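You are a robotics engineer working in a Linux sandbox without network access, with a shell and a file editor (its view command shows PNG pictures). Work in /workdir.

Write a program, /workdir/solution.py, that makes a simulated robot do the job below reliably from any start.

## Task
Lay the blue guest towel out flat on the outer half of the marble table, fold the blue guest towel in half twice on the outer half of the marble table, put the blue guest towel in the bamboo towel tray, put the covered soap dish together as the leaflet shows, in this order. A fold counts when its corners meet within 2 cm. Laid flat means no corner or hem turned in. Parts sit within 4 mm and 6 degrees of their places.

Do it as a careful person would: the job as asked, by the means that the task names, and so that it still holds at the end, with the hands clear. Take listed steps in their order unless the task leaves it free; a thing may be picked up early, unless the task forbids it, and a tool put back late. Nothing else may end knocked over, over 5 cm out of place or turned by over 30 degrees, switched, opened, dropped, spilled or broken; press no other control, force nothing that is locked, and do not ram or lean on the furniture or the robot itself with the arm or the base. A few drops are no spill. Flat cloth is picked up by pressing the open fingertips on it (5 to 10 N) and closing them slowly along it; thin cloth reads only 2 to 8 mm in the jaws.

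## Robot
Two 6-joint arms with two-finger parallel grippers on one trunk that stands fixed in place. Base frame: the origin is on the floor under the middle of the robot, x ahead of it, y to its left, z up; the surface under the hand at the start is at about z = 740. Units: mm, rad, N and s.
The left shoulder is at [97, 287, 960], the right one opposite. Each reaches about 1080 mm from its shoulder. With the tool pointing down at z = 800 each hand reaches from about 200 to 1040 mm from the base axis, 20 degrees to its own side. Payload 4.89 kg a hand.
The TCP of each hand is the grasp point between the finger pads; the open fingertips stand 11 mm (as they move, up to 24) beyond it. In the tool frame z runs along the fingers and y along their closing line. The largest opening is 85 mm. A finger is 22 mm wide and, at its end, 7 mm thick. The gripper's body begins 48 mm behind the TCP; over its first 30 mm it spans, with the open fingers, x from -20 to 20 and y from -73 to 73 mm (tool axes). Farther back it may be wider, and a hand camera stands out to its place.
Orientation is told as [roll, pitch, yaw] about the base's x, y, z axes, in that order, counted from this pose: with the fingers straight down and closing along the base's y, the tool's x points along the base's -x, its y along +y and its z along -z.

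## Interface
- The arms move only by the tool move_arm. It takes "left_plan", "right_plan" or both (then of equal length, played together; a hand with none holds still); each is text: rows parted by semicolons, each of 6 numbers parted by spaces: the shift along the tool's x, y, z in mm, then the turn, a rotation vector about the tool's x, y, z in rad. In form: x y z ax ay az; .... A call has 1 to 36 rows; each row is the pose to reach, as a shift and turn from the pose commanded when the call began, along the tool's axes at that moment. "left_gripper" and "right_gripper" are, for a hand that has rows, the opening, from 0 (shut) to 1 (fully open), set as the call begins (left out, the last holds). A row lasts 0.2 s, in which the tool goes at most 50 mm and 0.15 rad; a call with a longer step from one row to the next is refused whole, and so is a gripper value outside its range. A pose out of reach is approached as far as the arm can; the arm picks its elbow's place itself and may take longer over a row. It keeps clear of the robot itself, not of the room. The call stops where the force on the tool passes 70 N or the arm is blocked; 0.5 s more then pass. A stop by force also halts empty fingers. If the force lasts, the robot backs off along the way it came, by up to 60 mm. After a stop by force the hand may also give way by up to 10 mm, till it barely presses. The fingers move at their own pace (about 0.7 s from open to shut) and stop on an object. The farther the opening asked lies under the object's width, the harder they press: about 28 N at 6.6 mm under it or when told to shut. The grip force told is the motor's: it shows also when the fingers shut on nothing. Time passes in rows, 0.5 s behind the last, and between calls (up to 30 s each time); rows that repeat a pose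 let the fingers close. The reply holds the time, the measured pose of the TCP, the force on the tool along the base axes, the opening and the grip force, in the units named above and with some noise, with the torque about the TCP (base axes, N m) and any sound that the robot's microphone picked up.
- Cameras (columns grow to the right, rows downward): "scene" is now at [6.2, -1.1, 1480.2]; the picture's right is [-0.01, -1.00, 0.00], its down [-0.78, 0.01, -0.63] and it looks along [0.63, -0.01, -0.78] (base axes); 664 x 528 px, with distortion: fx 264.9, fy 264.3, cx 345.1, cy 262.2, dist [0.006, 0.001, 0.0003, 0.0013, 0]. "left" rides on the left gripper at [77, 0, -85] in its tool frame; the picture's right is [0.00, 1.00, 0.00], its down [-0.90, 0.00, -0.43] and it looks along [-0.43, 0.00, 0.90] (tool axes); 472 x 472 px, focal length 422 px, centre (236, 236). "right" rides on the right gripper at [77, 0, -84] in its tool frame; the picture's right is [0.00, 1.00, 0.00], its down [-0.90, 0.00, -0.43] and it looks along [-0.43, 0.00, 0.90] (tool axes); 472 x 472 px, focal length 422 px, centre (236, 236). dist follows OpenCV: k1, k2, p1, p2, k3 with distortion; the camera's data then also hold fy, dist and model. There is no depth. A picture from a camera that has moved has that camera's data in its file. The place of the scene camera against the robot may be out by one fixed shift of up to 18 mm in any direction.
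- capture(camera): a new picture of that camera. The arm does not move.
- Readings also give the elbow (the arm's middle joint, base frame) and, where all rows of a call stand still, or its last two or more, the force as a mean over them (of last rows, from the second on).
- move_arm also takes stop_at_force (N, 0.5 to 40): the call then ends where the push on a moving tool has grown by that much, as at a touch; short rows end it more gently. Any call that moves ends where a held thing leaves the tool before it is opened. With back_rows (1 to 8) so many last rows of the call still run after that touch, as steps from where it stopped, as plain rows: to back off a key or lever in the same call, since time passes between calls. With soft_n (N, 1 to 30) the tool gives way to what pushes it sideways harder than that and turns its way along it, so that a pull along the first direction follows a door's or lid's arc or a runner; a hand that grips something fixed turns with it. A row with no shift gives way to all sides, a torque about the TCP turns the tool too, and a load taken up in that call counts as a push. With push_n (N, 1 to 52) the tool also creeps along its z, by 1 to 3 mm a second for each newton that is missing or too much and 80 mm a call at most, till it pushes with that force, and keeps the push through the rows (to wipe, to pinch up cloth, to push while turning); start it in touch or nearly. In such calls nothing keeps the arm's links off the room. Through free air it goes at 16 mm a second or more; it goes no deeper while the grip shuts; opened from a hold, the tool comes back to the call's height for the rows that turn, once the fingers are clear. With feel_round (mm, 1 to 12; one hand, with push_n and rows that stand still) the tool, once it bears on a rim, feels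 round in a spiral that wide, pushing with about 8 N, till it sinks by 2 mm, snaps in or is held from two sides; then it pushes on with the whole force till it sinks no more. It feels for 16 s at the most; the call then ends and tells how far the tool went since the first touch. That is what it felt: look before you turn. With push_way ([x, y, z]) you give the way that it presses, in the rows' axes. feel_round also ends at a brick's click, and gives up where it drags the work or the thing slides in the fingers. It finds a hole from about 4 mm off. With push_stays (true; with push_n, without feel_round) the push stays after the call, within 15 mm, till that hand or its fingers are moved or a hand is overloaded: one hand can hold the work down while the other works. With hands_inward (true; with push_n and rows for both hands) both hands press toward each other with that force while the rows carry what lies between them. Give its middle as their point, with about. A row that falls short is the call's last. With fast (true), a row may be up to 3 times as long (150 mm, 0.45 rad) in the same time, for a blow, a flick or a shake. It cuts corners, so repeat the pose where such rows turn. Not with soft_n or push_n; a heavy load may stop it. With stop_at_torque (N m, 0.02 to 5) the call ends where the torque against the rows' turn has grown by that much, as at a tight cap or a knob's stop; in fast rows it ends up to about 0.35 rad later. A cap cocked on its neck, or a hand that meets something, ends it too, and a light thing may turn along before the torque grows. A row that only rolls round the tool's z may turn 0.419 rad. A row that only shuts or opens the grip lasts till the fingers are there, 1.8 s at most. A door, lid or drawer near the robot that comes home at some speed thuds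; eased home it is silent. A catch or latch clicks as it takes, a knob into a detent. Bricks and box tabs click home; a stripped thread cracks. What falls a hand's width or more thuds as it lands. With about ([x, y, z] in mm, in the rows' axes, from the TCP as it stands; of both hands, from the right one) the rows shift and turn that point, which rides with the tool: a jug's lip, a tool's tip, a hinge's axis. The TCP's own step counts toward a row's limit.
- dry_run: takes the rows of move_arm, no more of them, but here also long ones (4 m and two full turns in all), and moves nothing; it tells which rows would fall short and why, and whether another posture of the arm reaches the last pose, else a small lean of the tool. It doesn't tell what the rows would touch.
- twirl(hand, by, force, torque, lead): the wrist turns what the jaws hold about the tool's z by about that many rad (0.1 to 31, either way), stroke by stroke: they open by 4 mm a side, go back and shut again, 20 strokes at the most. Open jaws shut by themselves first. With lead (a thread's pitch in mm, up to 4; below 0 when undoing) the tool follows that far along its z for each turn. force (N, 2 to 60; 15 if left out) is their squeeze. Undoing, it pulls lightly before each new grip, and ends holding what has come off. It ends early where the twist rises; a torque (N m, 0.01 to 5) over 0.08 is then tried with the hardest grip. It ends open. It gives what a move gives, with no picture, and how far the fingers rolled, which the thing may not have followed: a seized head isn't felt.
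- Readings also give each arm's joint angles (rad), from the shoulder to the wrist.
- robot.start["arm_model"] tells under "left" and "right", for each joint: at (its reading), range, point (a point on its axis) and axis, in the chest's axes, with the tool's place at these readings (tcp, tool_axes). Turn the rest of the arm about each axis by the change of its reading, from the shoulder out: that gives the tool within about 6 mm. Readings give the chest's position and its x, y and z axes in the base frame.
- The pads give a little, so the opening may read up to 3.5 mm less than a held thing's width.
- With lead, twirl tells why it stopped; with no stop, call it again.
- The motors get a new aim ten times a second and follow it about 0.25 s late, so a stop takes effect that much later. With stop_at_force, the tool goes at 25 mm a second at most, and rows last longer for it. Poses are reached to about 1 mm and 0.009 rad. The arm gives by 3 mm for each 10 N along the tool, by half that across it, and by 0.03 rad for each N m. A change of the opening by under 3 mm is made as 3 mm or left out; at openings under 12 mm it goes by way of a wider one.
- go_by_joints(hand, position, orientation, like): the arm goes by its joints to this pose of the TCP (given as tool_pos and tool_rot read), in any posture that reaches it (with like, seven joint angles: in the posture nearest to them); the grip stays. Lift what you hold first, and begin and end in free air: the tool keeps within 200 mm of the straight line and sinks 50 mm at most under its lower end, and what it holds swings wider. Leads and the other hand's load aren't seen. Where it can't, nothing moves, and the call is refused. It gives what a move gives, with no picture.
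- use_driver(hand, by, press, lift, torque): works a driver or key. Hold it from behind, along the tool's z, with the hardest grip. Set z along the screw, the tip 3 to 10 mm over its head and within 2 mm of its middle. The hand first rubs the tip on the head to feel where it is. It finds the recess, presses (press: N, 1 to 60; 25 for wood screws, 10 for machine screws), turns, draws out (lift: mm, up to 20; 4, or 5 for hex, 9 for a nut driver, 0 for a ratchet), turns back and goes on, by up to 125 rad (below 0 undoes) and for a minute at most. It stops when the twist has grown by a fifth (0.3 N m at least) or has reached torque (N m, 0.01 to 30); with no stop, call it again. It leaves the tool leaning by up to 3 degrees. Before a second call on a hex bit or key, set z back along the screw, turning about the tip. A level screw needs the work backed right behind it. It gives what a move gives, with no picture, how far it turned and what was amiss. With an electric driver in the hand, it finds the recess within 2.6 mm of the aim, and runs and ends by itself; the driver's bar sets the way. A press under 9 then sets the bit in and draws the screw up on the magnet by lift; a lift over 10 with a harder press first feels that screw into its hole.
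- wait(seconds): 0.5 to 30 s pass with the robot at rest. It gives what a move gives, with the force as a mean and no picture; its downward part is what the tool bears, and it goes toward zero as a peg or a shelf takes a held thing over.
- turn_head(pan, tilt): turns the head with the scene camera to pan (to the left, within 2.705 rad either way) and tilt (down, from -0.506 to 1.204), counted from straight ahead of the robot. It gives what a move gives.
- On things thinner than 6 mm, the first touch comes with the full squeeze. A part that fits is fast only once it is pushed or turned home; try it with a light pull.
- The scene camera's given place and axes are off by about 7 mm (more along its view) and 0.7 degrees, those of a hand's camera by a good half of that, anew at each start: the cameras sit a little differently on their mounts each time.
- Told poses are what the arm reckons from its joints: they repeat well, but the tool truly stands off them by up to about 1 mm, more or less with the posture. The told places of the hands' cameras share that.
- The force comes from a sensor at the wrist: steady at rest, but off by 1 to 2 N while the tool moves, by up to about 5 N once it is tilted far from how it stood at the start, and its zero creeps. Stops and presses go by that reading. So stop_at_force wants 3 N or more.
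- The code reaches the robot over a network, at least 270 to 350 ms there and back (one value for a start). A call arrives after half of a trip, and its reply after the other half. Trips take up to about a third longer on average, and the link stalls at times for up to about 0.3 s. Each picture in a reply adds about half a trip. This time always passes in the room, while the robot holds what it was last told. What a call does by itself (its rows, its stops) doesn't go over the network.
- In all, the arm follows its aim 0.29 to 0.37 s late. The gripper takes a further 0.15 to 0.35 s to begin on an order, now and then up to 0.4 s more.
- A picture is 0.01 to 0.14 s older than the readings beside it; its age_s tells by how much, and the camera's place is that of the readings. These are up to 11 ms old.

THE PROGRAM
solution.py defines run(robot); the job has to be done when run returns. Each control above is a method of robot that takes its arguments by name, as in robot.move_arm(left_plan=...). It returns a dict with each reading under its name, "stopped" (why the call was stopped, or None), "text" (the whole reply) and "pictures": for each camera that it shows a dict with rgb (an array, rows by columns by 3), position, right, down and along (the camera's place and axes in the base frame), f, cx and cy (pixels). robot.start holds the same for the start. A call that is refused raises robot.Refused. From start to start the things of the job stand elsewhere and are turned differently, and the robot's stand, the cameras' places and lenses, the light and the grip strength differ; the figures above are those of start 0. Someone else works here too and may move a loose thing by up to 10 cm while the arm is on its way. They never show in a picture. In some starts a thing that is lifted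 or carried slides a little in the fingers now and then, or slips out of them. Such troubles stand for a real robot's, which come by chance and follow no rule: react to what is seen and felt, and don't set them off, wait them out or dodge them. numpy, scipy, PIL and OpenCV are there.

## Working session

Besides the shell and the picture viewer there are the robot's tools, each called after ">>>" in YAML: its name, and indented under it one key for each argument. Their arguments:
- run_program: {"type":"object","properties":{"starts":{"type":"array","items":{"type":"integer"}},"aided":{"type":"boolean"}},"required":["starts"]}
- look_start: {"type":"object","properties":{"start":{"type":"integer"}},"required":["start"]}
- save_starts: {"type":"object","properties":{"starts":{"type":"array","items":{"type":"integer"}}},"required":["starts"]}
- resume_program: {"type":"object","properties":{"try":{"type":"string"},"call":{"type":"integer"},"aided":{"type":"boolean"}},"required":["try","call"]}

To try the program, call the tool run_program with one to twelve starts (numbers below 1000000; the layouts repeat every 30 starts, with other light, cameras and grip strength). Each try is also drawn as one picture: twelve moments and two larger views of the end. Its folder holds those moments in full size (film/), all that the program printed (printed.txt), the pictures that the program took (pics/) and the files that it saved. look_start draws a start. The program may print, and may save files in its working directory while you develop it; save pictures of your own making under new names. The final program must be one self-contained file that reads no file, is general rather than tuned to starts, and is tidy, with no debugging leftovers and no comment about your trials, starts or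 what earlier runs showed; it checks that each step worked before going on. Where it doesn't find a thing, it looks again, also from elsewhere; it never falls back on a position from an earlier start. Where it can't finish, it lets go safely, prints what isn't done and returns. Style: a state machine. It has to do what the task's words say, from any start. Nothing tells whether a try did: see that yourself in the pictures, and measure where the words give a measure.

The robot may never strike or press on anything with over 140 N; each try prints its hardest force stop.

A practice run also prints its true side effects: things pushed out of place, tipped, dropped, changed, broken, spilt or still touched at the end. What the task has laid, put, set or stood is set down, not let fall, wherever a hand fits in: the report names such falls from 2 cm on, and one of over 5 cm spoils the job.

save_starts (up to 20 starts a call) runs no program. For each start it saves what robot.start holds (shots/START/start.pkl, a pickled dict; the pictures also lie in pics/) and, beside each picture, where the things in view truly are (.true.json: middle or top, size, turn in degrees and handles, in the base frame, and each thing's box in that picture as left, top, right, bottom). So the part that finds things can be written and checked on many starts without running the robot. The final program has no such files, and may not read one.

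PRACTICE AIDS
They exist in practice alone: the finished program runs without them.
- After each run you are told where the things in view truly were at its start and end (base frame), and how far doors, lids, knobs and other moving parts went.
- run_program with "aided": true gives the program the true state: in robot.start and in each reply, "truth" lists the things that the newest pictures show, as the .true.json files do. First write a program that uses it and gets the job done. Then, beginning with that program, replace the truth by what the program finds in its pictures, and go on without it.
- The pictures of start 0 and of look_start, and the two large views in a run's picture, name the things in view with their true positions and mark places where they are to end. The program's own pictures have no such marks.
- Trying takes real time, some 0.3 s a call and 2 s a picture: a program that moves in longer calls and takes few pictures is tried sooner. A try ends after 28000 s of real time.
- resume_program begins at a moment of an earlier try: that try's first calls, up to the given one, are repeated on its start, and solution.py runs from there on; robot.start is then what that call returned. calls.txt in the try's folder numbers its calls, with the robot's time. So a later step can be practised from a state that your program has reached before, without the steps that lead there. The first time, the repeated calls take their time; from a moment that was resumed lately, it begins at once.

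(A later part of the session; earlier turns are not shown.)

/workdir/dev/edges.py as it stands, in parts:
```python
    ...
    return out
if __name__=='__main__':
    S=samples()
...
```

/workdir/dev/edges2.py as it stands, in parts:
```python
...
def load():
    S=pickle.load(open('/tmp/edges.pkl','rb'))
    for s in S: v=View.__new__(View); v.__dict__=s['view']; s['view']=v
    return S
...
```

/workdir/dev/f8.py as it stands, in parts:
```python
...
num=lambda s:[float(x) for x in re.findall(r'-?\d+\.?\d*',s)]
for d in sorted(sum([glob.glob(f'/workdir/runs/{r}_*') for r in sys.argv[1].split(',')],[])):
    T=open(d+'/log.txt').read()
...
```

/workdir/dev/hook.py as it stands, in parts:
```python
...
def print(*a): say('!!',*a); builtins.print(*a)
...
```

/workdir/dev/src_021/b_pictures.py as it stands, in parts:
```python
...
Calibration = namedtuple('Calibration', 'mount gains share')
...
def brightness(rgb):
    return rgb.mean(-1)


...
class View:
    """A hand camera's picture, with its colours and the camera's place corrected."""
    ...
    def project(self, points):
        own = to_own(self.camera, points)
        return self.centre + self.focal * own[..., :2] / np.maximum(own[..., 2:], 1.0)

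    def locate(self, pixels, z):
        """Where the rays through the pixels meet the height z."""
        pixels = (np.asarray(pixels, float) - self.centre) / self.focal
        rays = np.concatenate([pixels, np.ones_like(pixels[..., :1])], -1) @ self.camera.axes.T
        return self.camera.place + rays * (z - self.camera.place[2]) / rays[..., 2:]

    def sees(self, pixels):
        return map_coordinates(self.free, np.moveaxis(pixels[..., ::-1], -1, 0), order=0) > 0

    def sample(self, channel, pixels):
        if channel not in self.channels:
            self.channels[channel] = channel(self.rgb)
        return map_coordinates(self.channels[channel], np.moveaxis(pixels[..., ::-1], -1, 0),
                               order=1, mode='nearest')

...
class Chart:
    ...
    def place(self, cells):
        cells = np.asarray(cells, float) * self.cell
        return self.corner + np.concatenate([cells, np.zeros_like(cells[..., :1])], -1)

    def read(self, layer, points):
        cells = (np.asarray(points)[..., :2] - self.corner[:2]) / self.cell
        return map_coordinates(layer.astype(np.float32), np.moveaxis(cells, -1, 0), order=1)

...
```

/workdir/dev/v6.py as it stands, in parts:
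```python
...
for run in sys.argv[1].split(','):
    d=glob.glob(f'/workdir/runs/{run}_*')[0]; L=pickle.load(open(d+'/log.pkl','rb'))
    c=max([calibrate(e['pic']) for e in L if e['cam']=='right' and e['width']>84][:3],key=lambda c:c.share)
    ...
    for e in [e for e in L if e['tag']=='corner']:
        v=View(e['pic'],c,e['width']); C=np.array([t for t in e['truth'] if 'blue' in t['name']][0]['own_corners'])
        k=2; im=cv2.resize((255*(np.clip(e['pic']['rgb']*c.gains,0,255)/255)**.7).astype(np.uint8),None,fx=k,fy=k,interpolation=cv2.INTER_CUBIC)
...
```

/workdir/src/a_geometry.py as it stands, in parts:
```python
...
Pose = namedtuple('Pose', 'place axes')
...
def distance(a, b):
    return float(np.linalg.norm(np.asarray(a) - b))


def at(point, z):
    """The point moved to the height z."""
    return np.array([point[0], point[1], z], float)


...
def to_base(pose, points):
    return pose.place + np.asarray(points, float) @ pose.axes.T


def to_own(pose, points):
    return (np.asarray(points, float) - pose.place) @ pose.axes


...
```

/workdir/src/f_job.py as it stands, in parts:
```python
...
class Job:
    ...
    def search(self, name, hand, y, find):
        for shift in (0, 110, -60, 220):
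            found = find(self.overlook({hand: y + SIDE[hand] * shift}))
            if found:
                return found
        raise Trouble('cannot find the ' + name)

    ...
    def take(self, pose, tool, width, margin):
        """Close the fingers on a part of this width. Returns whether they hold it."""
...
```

View /workdir/runs/025_start53/film.png

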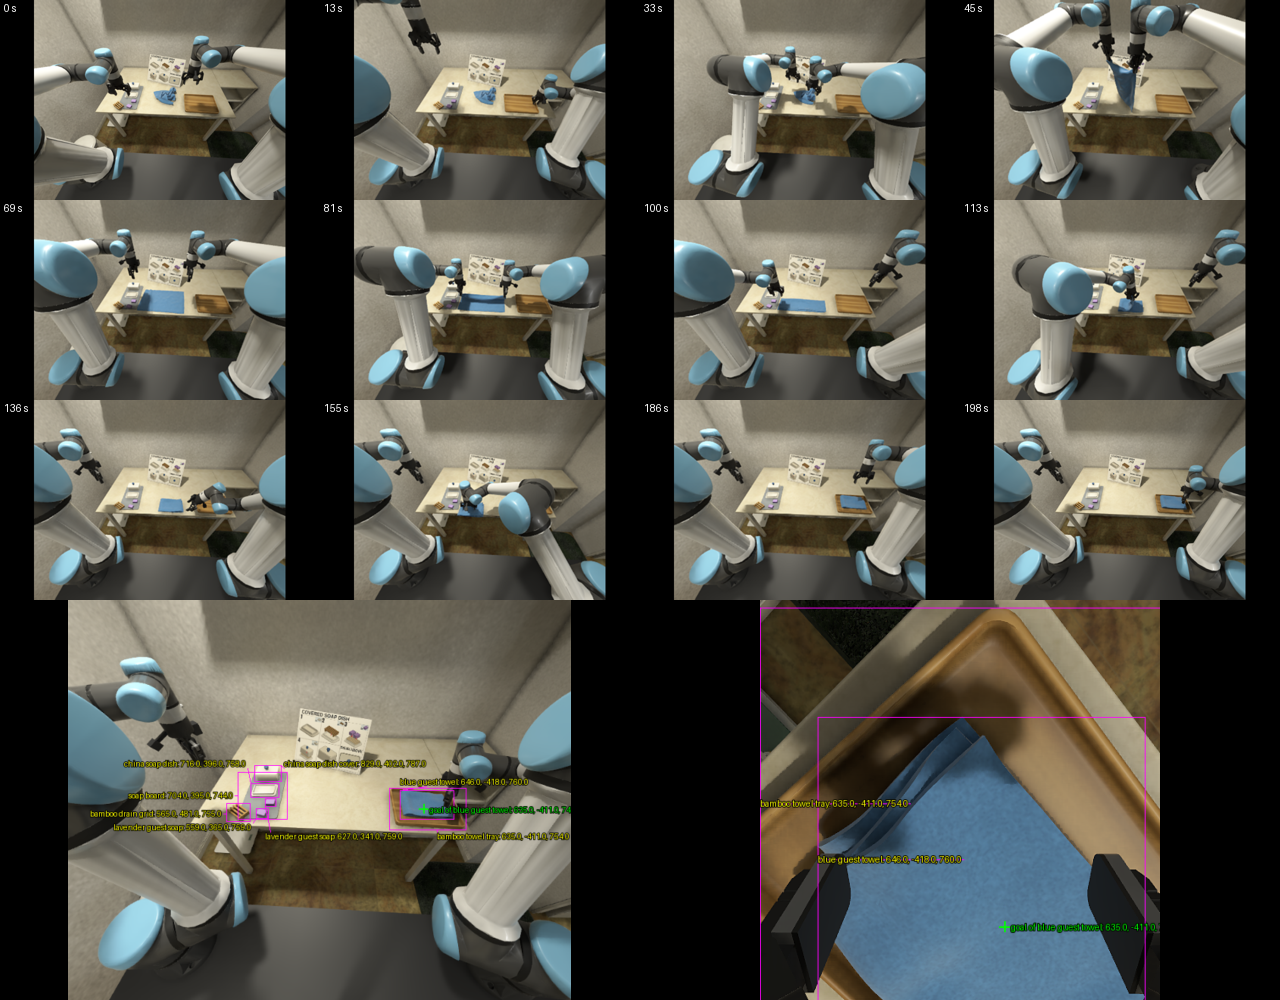

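```bash
cd /workdir/dev; grep -A9 "^fold_across" ../runs/025_start53/log.txt | cut -c1-110; python3 - <<'EOF'
import re,glob,numpy as np
R=[]
for d in sorted(glob.glob('/workdir/runs/01[79]_*')+glob.glob('/workdir/runs/02[015]_*')):
    T=open(d+'/log.txt').read(); lim=float(re.search(r'limit (\d+)',T).group(1))
    R+=[int(lim-float(m)) for m in re.findall(r'NOTE left strip \[ *[\d.]+ +([\d.]+)',T)]
print(sorted(R))
EOF
cat > v7.py <<'EOF'
from lib import *
def dataset(runs):
    out=[]
    for d in sorted(sum([glob.glob(f'/workdir/runs/{r}_*') for r in runs.split(',')],[])):
        L=pickle.load(open(d+'/log.pkl','rb')); G={}
        for e in L:
            if 'corner' in e: G.setdefault((e['corner'][2],tuple(e['corner'][0][0])),[]).append(e)
        for (tag,_),E in G.items():
            c,floor,_,mount,gains=E[0]['corner']; cal=Calibration(Pose(*mount),gains,1)
            C=np.array([t for t in E[0]['truth'] if 'blue' in t['name']][0]['own_corners'])
            out.append((d.split('/')[-1].replace('_start',':')+tag,[View(e['pic'],cal,e['width']) for e in E],Pose(*c),floor,C[np.argsort(C[:,2])]))
    return out
def crop(v,C,dots=(),k=2,h=110):
    im=cv2.resize((255*(np.clip(v.rgb,0,255)/255)**.7).astype(np.uint8),None,fx=k,fy=k,interpolation=cv2.INTER_CUBIC)
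    P=(v.project(C)+.5)*k
    for p in P: cv2.circle(im,tuple(np.rint(p).astype(int)),2,(255,0,0),-1)
    for p in dots: cv2.circle(im,tuple(np.rint((v.project(p)+.5)*k).astype(int)),1,(255,255,0),-1)
    m=np.clip(P.mean(0).astype(int),h,472*k-h); return im[m[1]-h:m[1]+h,m[0]-h:m[0]+h].copy()
def sheet(ims,n):
    ims=ims+[np.zeros_like(ims[0])]*(-len(ims)%n); cv2.imwrite('a.png',np.vstack([np.hstack(ims[i:i+n]) for i in range(0,len(ims),n)])[...,::-1])
if __name__=='__main__':
    ims=[]
    for name,views,c,floor,C in dataset(sys.argv[1]):
        row=[crop(v,C) for v in views[:2]]; cv2.putText(row[0],name,(2,14),0,.5,(255,255,255)); ims+=row
    sheet(ims,8)
EOF
python3 v7.py 025
```

```text
fold_across (call 54)
   55  97.3  9 r [ 565.2 -438.2 1060.8] F[0 0 0] g0 w84.6  
   56 100.4 11 l [593.8 281.9 890.6] F[1 0 0] g0 w60.5  
   57 102.0  4 l [593.6 281.8 770.9] F[0 0 1] g0 w60.5  
   58 103.5  3 l [594.2 281.6 766.6] F[-1  0  5] g0 w60.5 push_n 
   59 105.8  2 l [595.1 283.5 772.1] F[0 6 8] g20 w12.1 push_n 
   60 110.3 18 l [586.5  54.5 907. ] F[1 0 1] g21 w10.9  
      towel [[523, -127, 755], [525, -114, 743], [543, 81, 880], [544, 81, 899]] 0.29
    NOTE left S0 [ 526.7 -126.9  749.8] 251.4 35.0 51.0
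   62 113.1  7 l [585.6 -22.1 860.5] F[ 1 -1  0] g20 w11.3  
[7, 15, 18, 18, 18, 21, 21, 22, 22, 22, 23, 23, 24, 24, 25, 25, 25, 26, 26, 27, 27, 28, 29, 29, 30, 31, 36, 37, 39, 39, 40, 40, 40, 41, 41, 43, 44, 44, 46, 48, 49, 49, 51, 52, 53, 56, 56, 59, 66, 72, 78, 83, 83, 84, 84, 85, 85, 88, 89, 90, 90, 91, 93, 93, 95, 99, 100, 103]
```

View /workdir/dev/a.png

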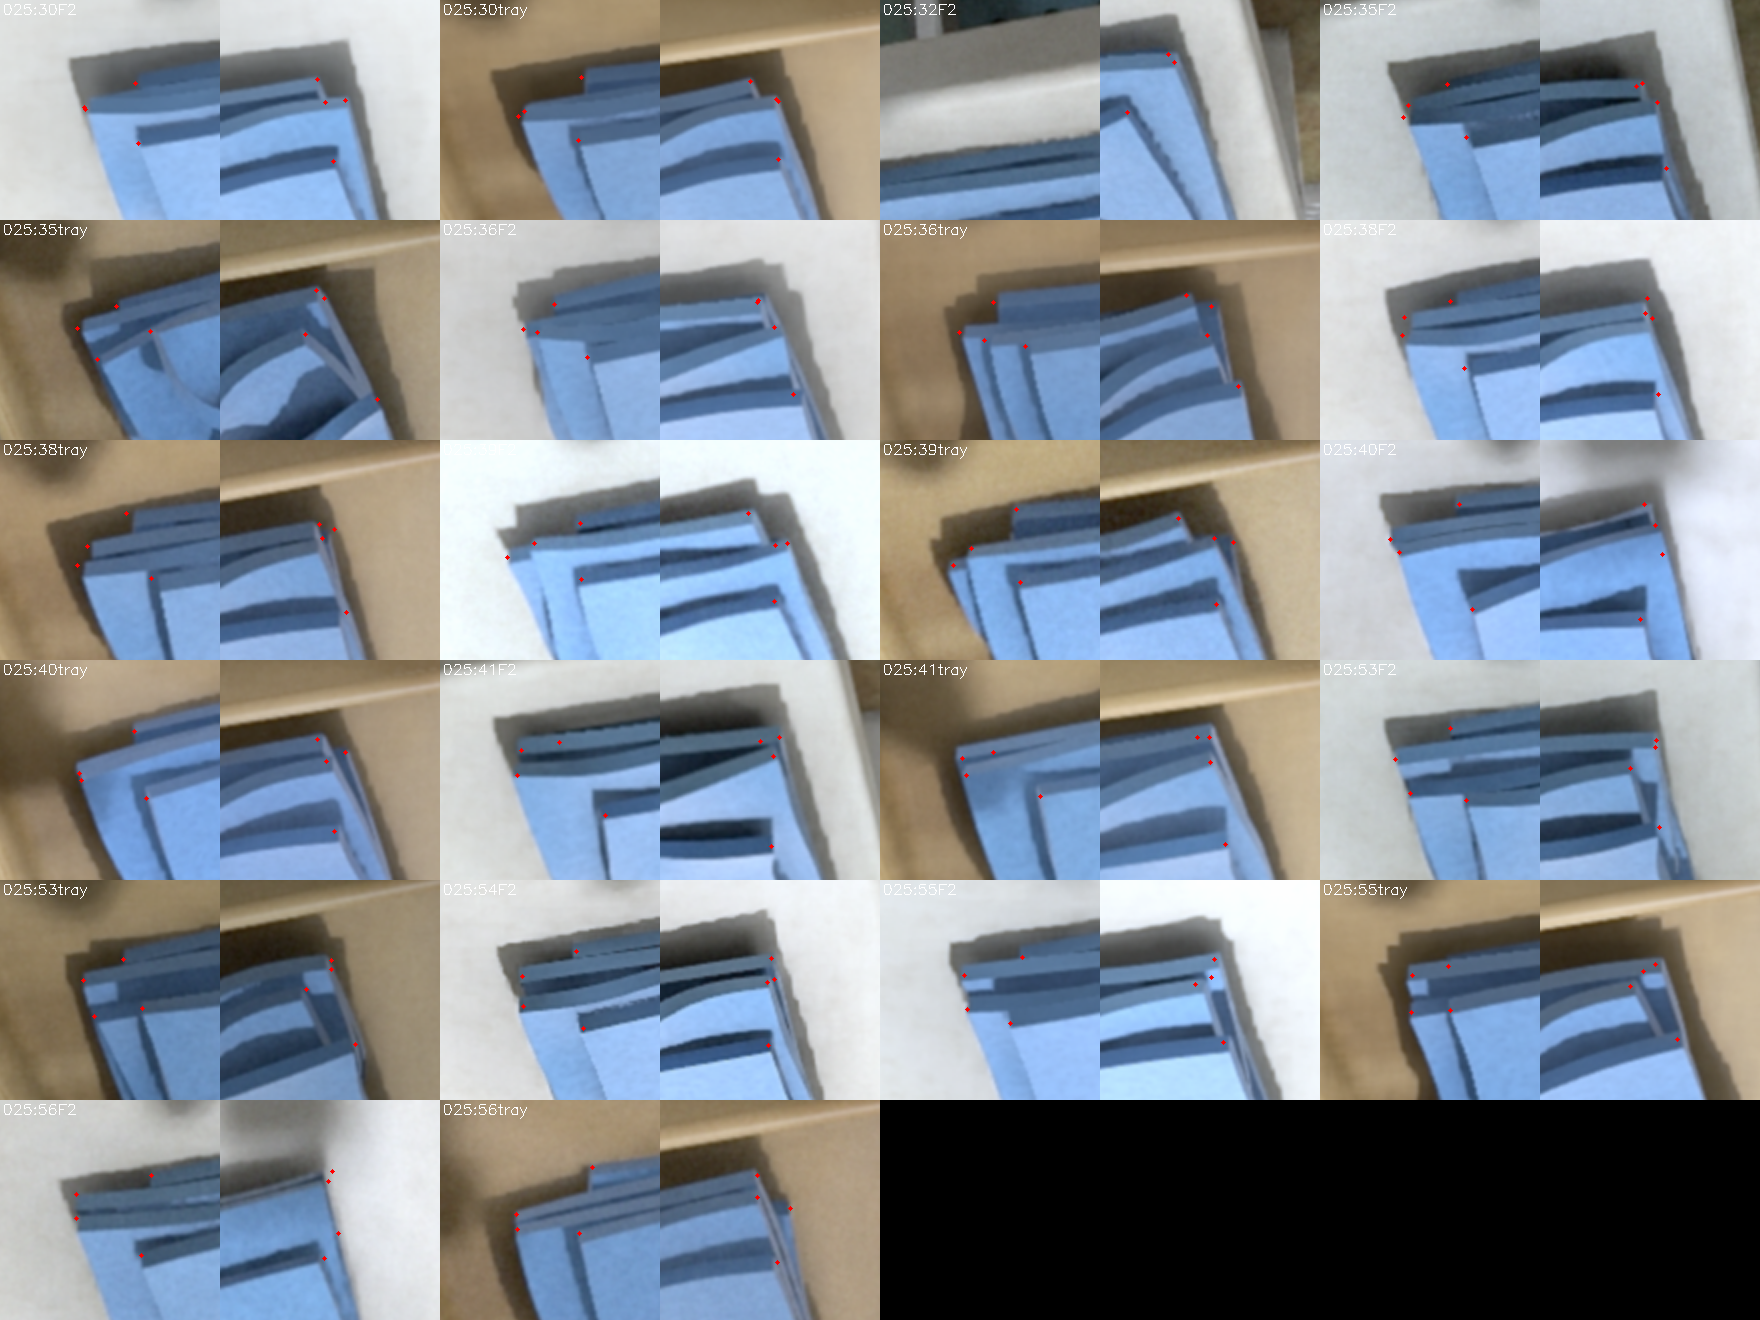

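```bash
cd /workdir/dev; cat > t18.py <<'EOF'
from v7 import *
P=dict(half=2.6,sil=1.0,cost=0.45,knee=0.12,sig=20,prior=0.5,nv=2,stride=2,dil=0.6)
for a in sys.argv[2:]: k,v=a.split('='); P[k]=float(v)
NOM=np.array([[1,13,3,0,0],[1,1,8.7,0,0],[1,1,14.6,0,0],[2,14,23,0,0]],float)
class Layers:
    def __init__(self,views,corner):
        st=int(P['stride']); n=62//st; grid=np.moveaxis(np.mgrid[-n:n+1,-n:n+1],0,-1)*st
        F,S,B,W,E=[],[],[],[],[]
        for view in views:
            pixels=view.project(to_base(corner,(8,12,12)))+grid
            foot,over=(to_own(corner,view.locate(pixels,corner.place[2]+z))[...,:2] for z in (0,1))
            F.append(foot); S.append(over-foot)
            blue=view.sample(blueness,pixels); B.append(blue>45)
            W.append(view.sees(pixels)*np.exp(-0.5*((grid**2).sum(-1)/(2.2*P['sig'])**2)))
            light=view.sample(lambda rgb:cv2.GaussianBlur(np.log(brightness(rgb)+10),(0,0),P['dil']),pixels)
            E.append([abs(np.diff(light,axis=a,append=np.take(light,[-1],a))) for a in (0,1)])
        self.foot,self.slope=np.moveaxis(np.array(F,np.float32),-1,0),np.moveaxis(np.array(S,np.float32),-1,0)
        self.blue,self.w=np.array(B),np.array(W,np.float32); E=np.array(E); mag=np.hypot(E[:,0],E[:,1])
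        e=E/(mag[:,None]+1e-6)*(mag**2/(mag**2+P['knee']**2))[:,None]*1.0
        self.e0=((P['cost']-np.minimum(1,1.4*e[:,0]))*self.w)[:,:-1].astype(np.float32); self.e1=((P['cost']-np.minimum(1,1.4*e[:,1]))*self.w)[:,:,:-1].astype(np.float32)
        self.sil=(P['sil']*self.w*np.where(self.blue,-1,1)*0.25).astype(np.float32)
    def faces(self,k,p):
        x,y,z,a,b=np.moveaxis(p.astype(np.float32),-1,0)[...,None,None,None]
        out=0
        for face,h in ((1,-P['half']),(2,P['half'])):
            u,v=self.foot[0]+self.slope[0]*(z+h)-x,self.foot[1]+self.slope[1]*(z+h)-y
            out=np.maximum(out,((u>a*v)&(v>b*u))*np.uint8(2*k+face))
        return out
    def energy(self,lab):
        f=lambda m,w:m.reshape(len(m),-1).astype(np.float32)@w.ravel()
        return f(lab>0,self.sil)+f(lab[:,:,1:]!=lab[:,:,:-1],self.e0)+f(lab[...,1:]!=lab[...,:-1],self.e1)
def prior(X):
    D=X-NOM; q=lambda d,s:((d/s)**2).sum(-1)
    return P['prior']*(q(D[:,0,:2]-D[:,1,:2],(4,4))+q(D[:,3,:2]-D[:,2,:2],(8,5))+q(D[:,2,:2]-D[:,1,:2],(9,9))+q(D[:,:,2],(0.5,0.7,1.2,2.5))+q(D[:,:,3],0.1)+q(D[:,:,4],0.1))
def fit(views,corner):
    M=Layers(views,corner); X=NOM.copy(); rng=np.random.default_rng(0)
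    for spread in (9,9,5,3,2,1.2):
        for k in (3,2,1,0):
            T=np.repeat(X[None],400,0); step=rng.normal(size=(400,5))*[spread,spread,0.8,0.06,0.06]; step[0]=0; T[:,k]+=step
            rest=np.max([M.faces(j,X[j]) for j in range(4) if j!=k],0)
            e=M.energy(np.maximum(M.faces(k,T[:,k]),rest))+prior(T); X=T[e.argmin()]
    return X,e.min()
def sp(C): return max(distance(a[:2],b[:2]) for a in C for b in C)
if __name__=='__main__':
    ims=[]; R=[]; t0=time.time()
    for name,views,c,floor,C in dataset(sys.argv[1]):
        corner=Pose(at(to_base(c,(-6,-8,0)),floor),c.axes)
        X,e=fit(views[:int(P['nv'])],corner); T=to_own(corner,C); err=X[:,:2]-T[:,:2]; err-=np.median(err,0)
        if sp(C)<60: R.append((sp(X)-sp(C),*abs(err).max(1)))
        print('%-11s true %4.1f est %4.1f e %4.0f'%(name,sp(C),sp(X),e),' '.join('%3.0f %3.0f,'%tuple(r) for r in err),'z',(X[:,2]-T[:,2]).round(0))
        row=[crop(v,C,to_base(corner,X[:,:3])) for v in views[:2]]; cv2.putText(row[0],name,(2,14),0,.5,(255,255,255)); ims+=row
    R=np.array(R); print('bias %.1f sd %.1f'%(R[:,0].mean(),R[:,0].std()),'rms',np.sqrt((R[:,1:]**2).mean(0)),'t %.1f'%((time.time()-t0)/len(R))); sheet(ims,8)
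EOF
python3 t18.py 025
```

```text
025:30F2    true 13.0 est 12.0 e -661   0  -0,  -0   1,   0   0,  -0  -1, z [ 0.  0.  1. -1.]
025:30tray  true 14.6 est 14.0 e -601  -0  -0,   0   1,   0   0,  -3  -2, z [1. 1. 0. 2.]
025:32F2    true 151.4 est 15.3 e -705  39 -129,  -8   2,   8  17,  -9  -2, z [30.  7.  4.  8.]
025:35F2    true 13.2 est 13.7 e -701  -0  -3,   0   0,  -1  -0,   0   0, z [ 0. -1.  1. -1.]
025:35tray  true 19.7 est  9.2 e -549  -0   0,   0  -0,  -0   1,   4 -12, z [ 0. -1. -1. -5.]
025:36F2    true 15.8 est 12.8 e -663   1   0,  -0   8,  -1  -2,   0  -0, z [-0. -2.  1. -1.]
025:36tray  true 18.0 est 18.0 e -703   1   0,  -0  -0,  -4  -5,   0   0, z [1. 1. 3. 1.]
025:38F2    true 13.0 est 16.3 e -735  -0  -1,  -0   2,   0  -3,   0   1, z [ 0.  1.  2. -0.]
025:38tray  true 16.1 est 15.4 e -673   3  -0,   0   1,  -0   0,  -1  -1, z [-1. -0.  1.  2.]
025:39F2    true 18.1 est 16.8 e -700  -0  -0,   0   1,   0   0,  -1  -1, z [-0.  0.  2.  1.]
025:39tray  true 19.2 est 14.4 e -673   3  -0,   0   5,  -1  -3,  -0   0, z [ 1. -1.  6. -1.]
025:40F2    true 19.6 est 15.9 e -670  -1  -0,   1   2,   0   0,  -0  -1, z [-0. -2. -2. -7.]
025:40tray  true 15.0 est 14.2 e -702   1  -0,   0   3,  -2   0,  -0  -0, z [ 1. -2.  1.  0.]
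025:41F2    true 18.7 est 17.5 e -679  -1  -1,   1   1,  -1   1,   1  -1, z [ 0. -1.  0. -4.]
025:41tray  true 17.0 est 14.8 e -643  -0  -1,   0   1,   1   1,  -3  -2, z [ 0. -0. -1. -4.]
025:53F2    true 15.1 est 13.9 e -793  -2   0,   1   2,  -1  -1,   2  -0, z [ 1. -3.  1. -2.]
025:53tray  true 15.3 est 14.4 e -660  -1  -1,   1   2,  -0   1,   0  -1, z [-0. -1.  0.  4.]
025:54F2    true 13.6 est 18.6 e -679  -1  -1,   1   1,   5  -3,  -1   3, z [ 1. -2. -5. -3.]
025:55F2    true 12.4 est 11.9 e -733   0  -5,  -0  -0,  -5   0,   1   2, z [ 0.  1. -1. -1.]
025:55tray  true 12.8 est 10.8 e -754   1   2,  -1  -0,  -1   0,   1  -1, z [-0.  1.  0. -1.]
025:56F2    true 16.1 est 15.6 e -711  -0  -0,   0   1,  -0  -0,   1   0, z [-0.  3.  1. -1.]
025:56tray  true 18.7 est 15.3 e -603   5 -11,   1  -1,  -3   1,  -1   1, z [-0.  3.  0. -0.]
bias -1.4 sd 2.9 rms [2.96 2.31 2.33 3.06] t 1.4
```

```bash
cd /workdir/dev; python3 - <<'EOF'
from v7 import *
Z=[];X=[]
for name,views,c,floor,C in dataset('025'):
    if '32' in name: continue
    corner=Pose(at(to_base(c,(-6,-8,0)),floor),c.axes); T=to_own(corner,C); X.append(T)
X=np.array(X); print(X.mean(0),X.std(0))
EOF
for a in "prior=3" "prior=8" "prior=3 nv=3" "prior=3 cost=0.3" "prior=3 cost=0.6" "prior=3 knee=0.07" "prior=3 knee=0.2" "prior=3 sig=14" "prior=3 sil=3" "prior=3 half=2.2" "prior=3 half=3"; do echo "$a: $(python3 t18.py 025 $a | tail -1)"; done
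```

```text
[[ 2.59 11.59  3.  ]
 [ 2.41  0.05  9.05]
 [ 1.76  1.72 14.76]
 [ 1.3  14.59 23.14]] [[3.46 4.92 0.  ]
 [3.42 2.47 1.17]
 [3.25 2.06 1.69]
 [2.92 2.95 2.12]]
prior=3: bias -0.9 sd 2.0 rms [2.9  1.71 2.79 1.69] t 1.4
prior=8: bias -1.2 sd 2.0 rms [3.26 1.84 2.61 1.52] t 1.5
prior=3 nv=3: bias -0.4 sd 1.3 rms [2.78 1.49 1.99 1.46] t 1.9
prior=3 cost=0.3: bias -1.0 sd 1.6 rms [2.79 1.94 1.54 1.74] t 1.4
prior=3 cost=0.6: bias -1.0 sd 1.7 rms [3.36 1.82 2.42 1.9 ] t 1.4
prior=3 knee=0.07: bias -1.2 sd 1.8 rms [3.07 2.08 1.76 1.55] t 1.5
prior=3 knee=0.2: bias -1.0 sd 1.8 rms [3.24 1.78 2.27 1.78] t 1.5
prior=3 sig=14: bias -1.1 sd 1.6 rms [2.6  1.73 2.15 2.08] t 1.4
prior=3 sil=3: bias -1.3 sd 2.2 rms [2.98 2.07 2.22 2.18] t 1.5
prior=3 half=2.2: bias -0.8 sd 1.7 rms [2.6  1.48 1.84 1.57] t 1.5
prior=3 half=3: bias -1.1 sd 1.7 rms [2.83 2.25 2.66 1.97] t 1.3
```

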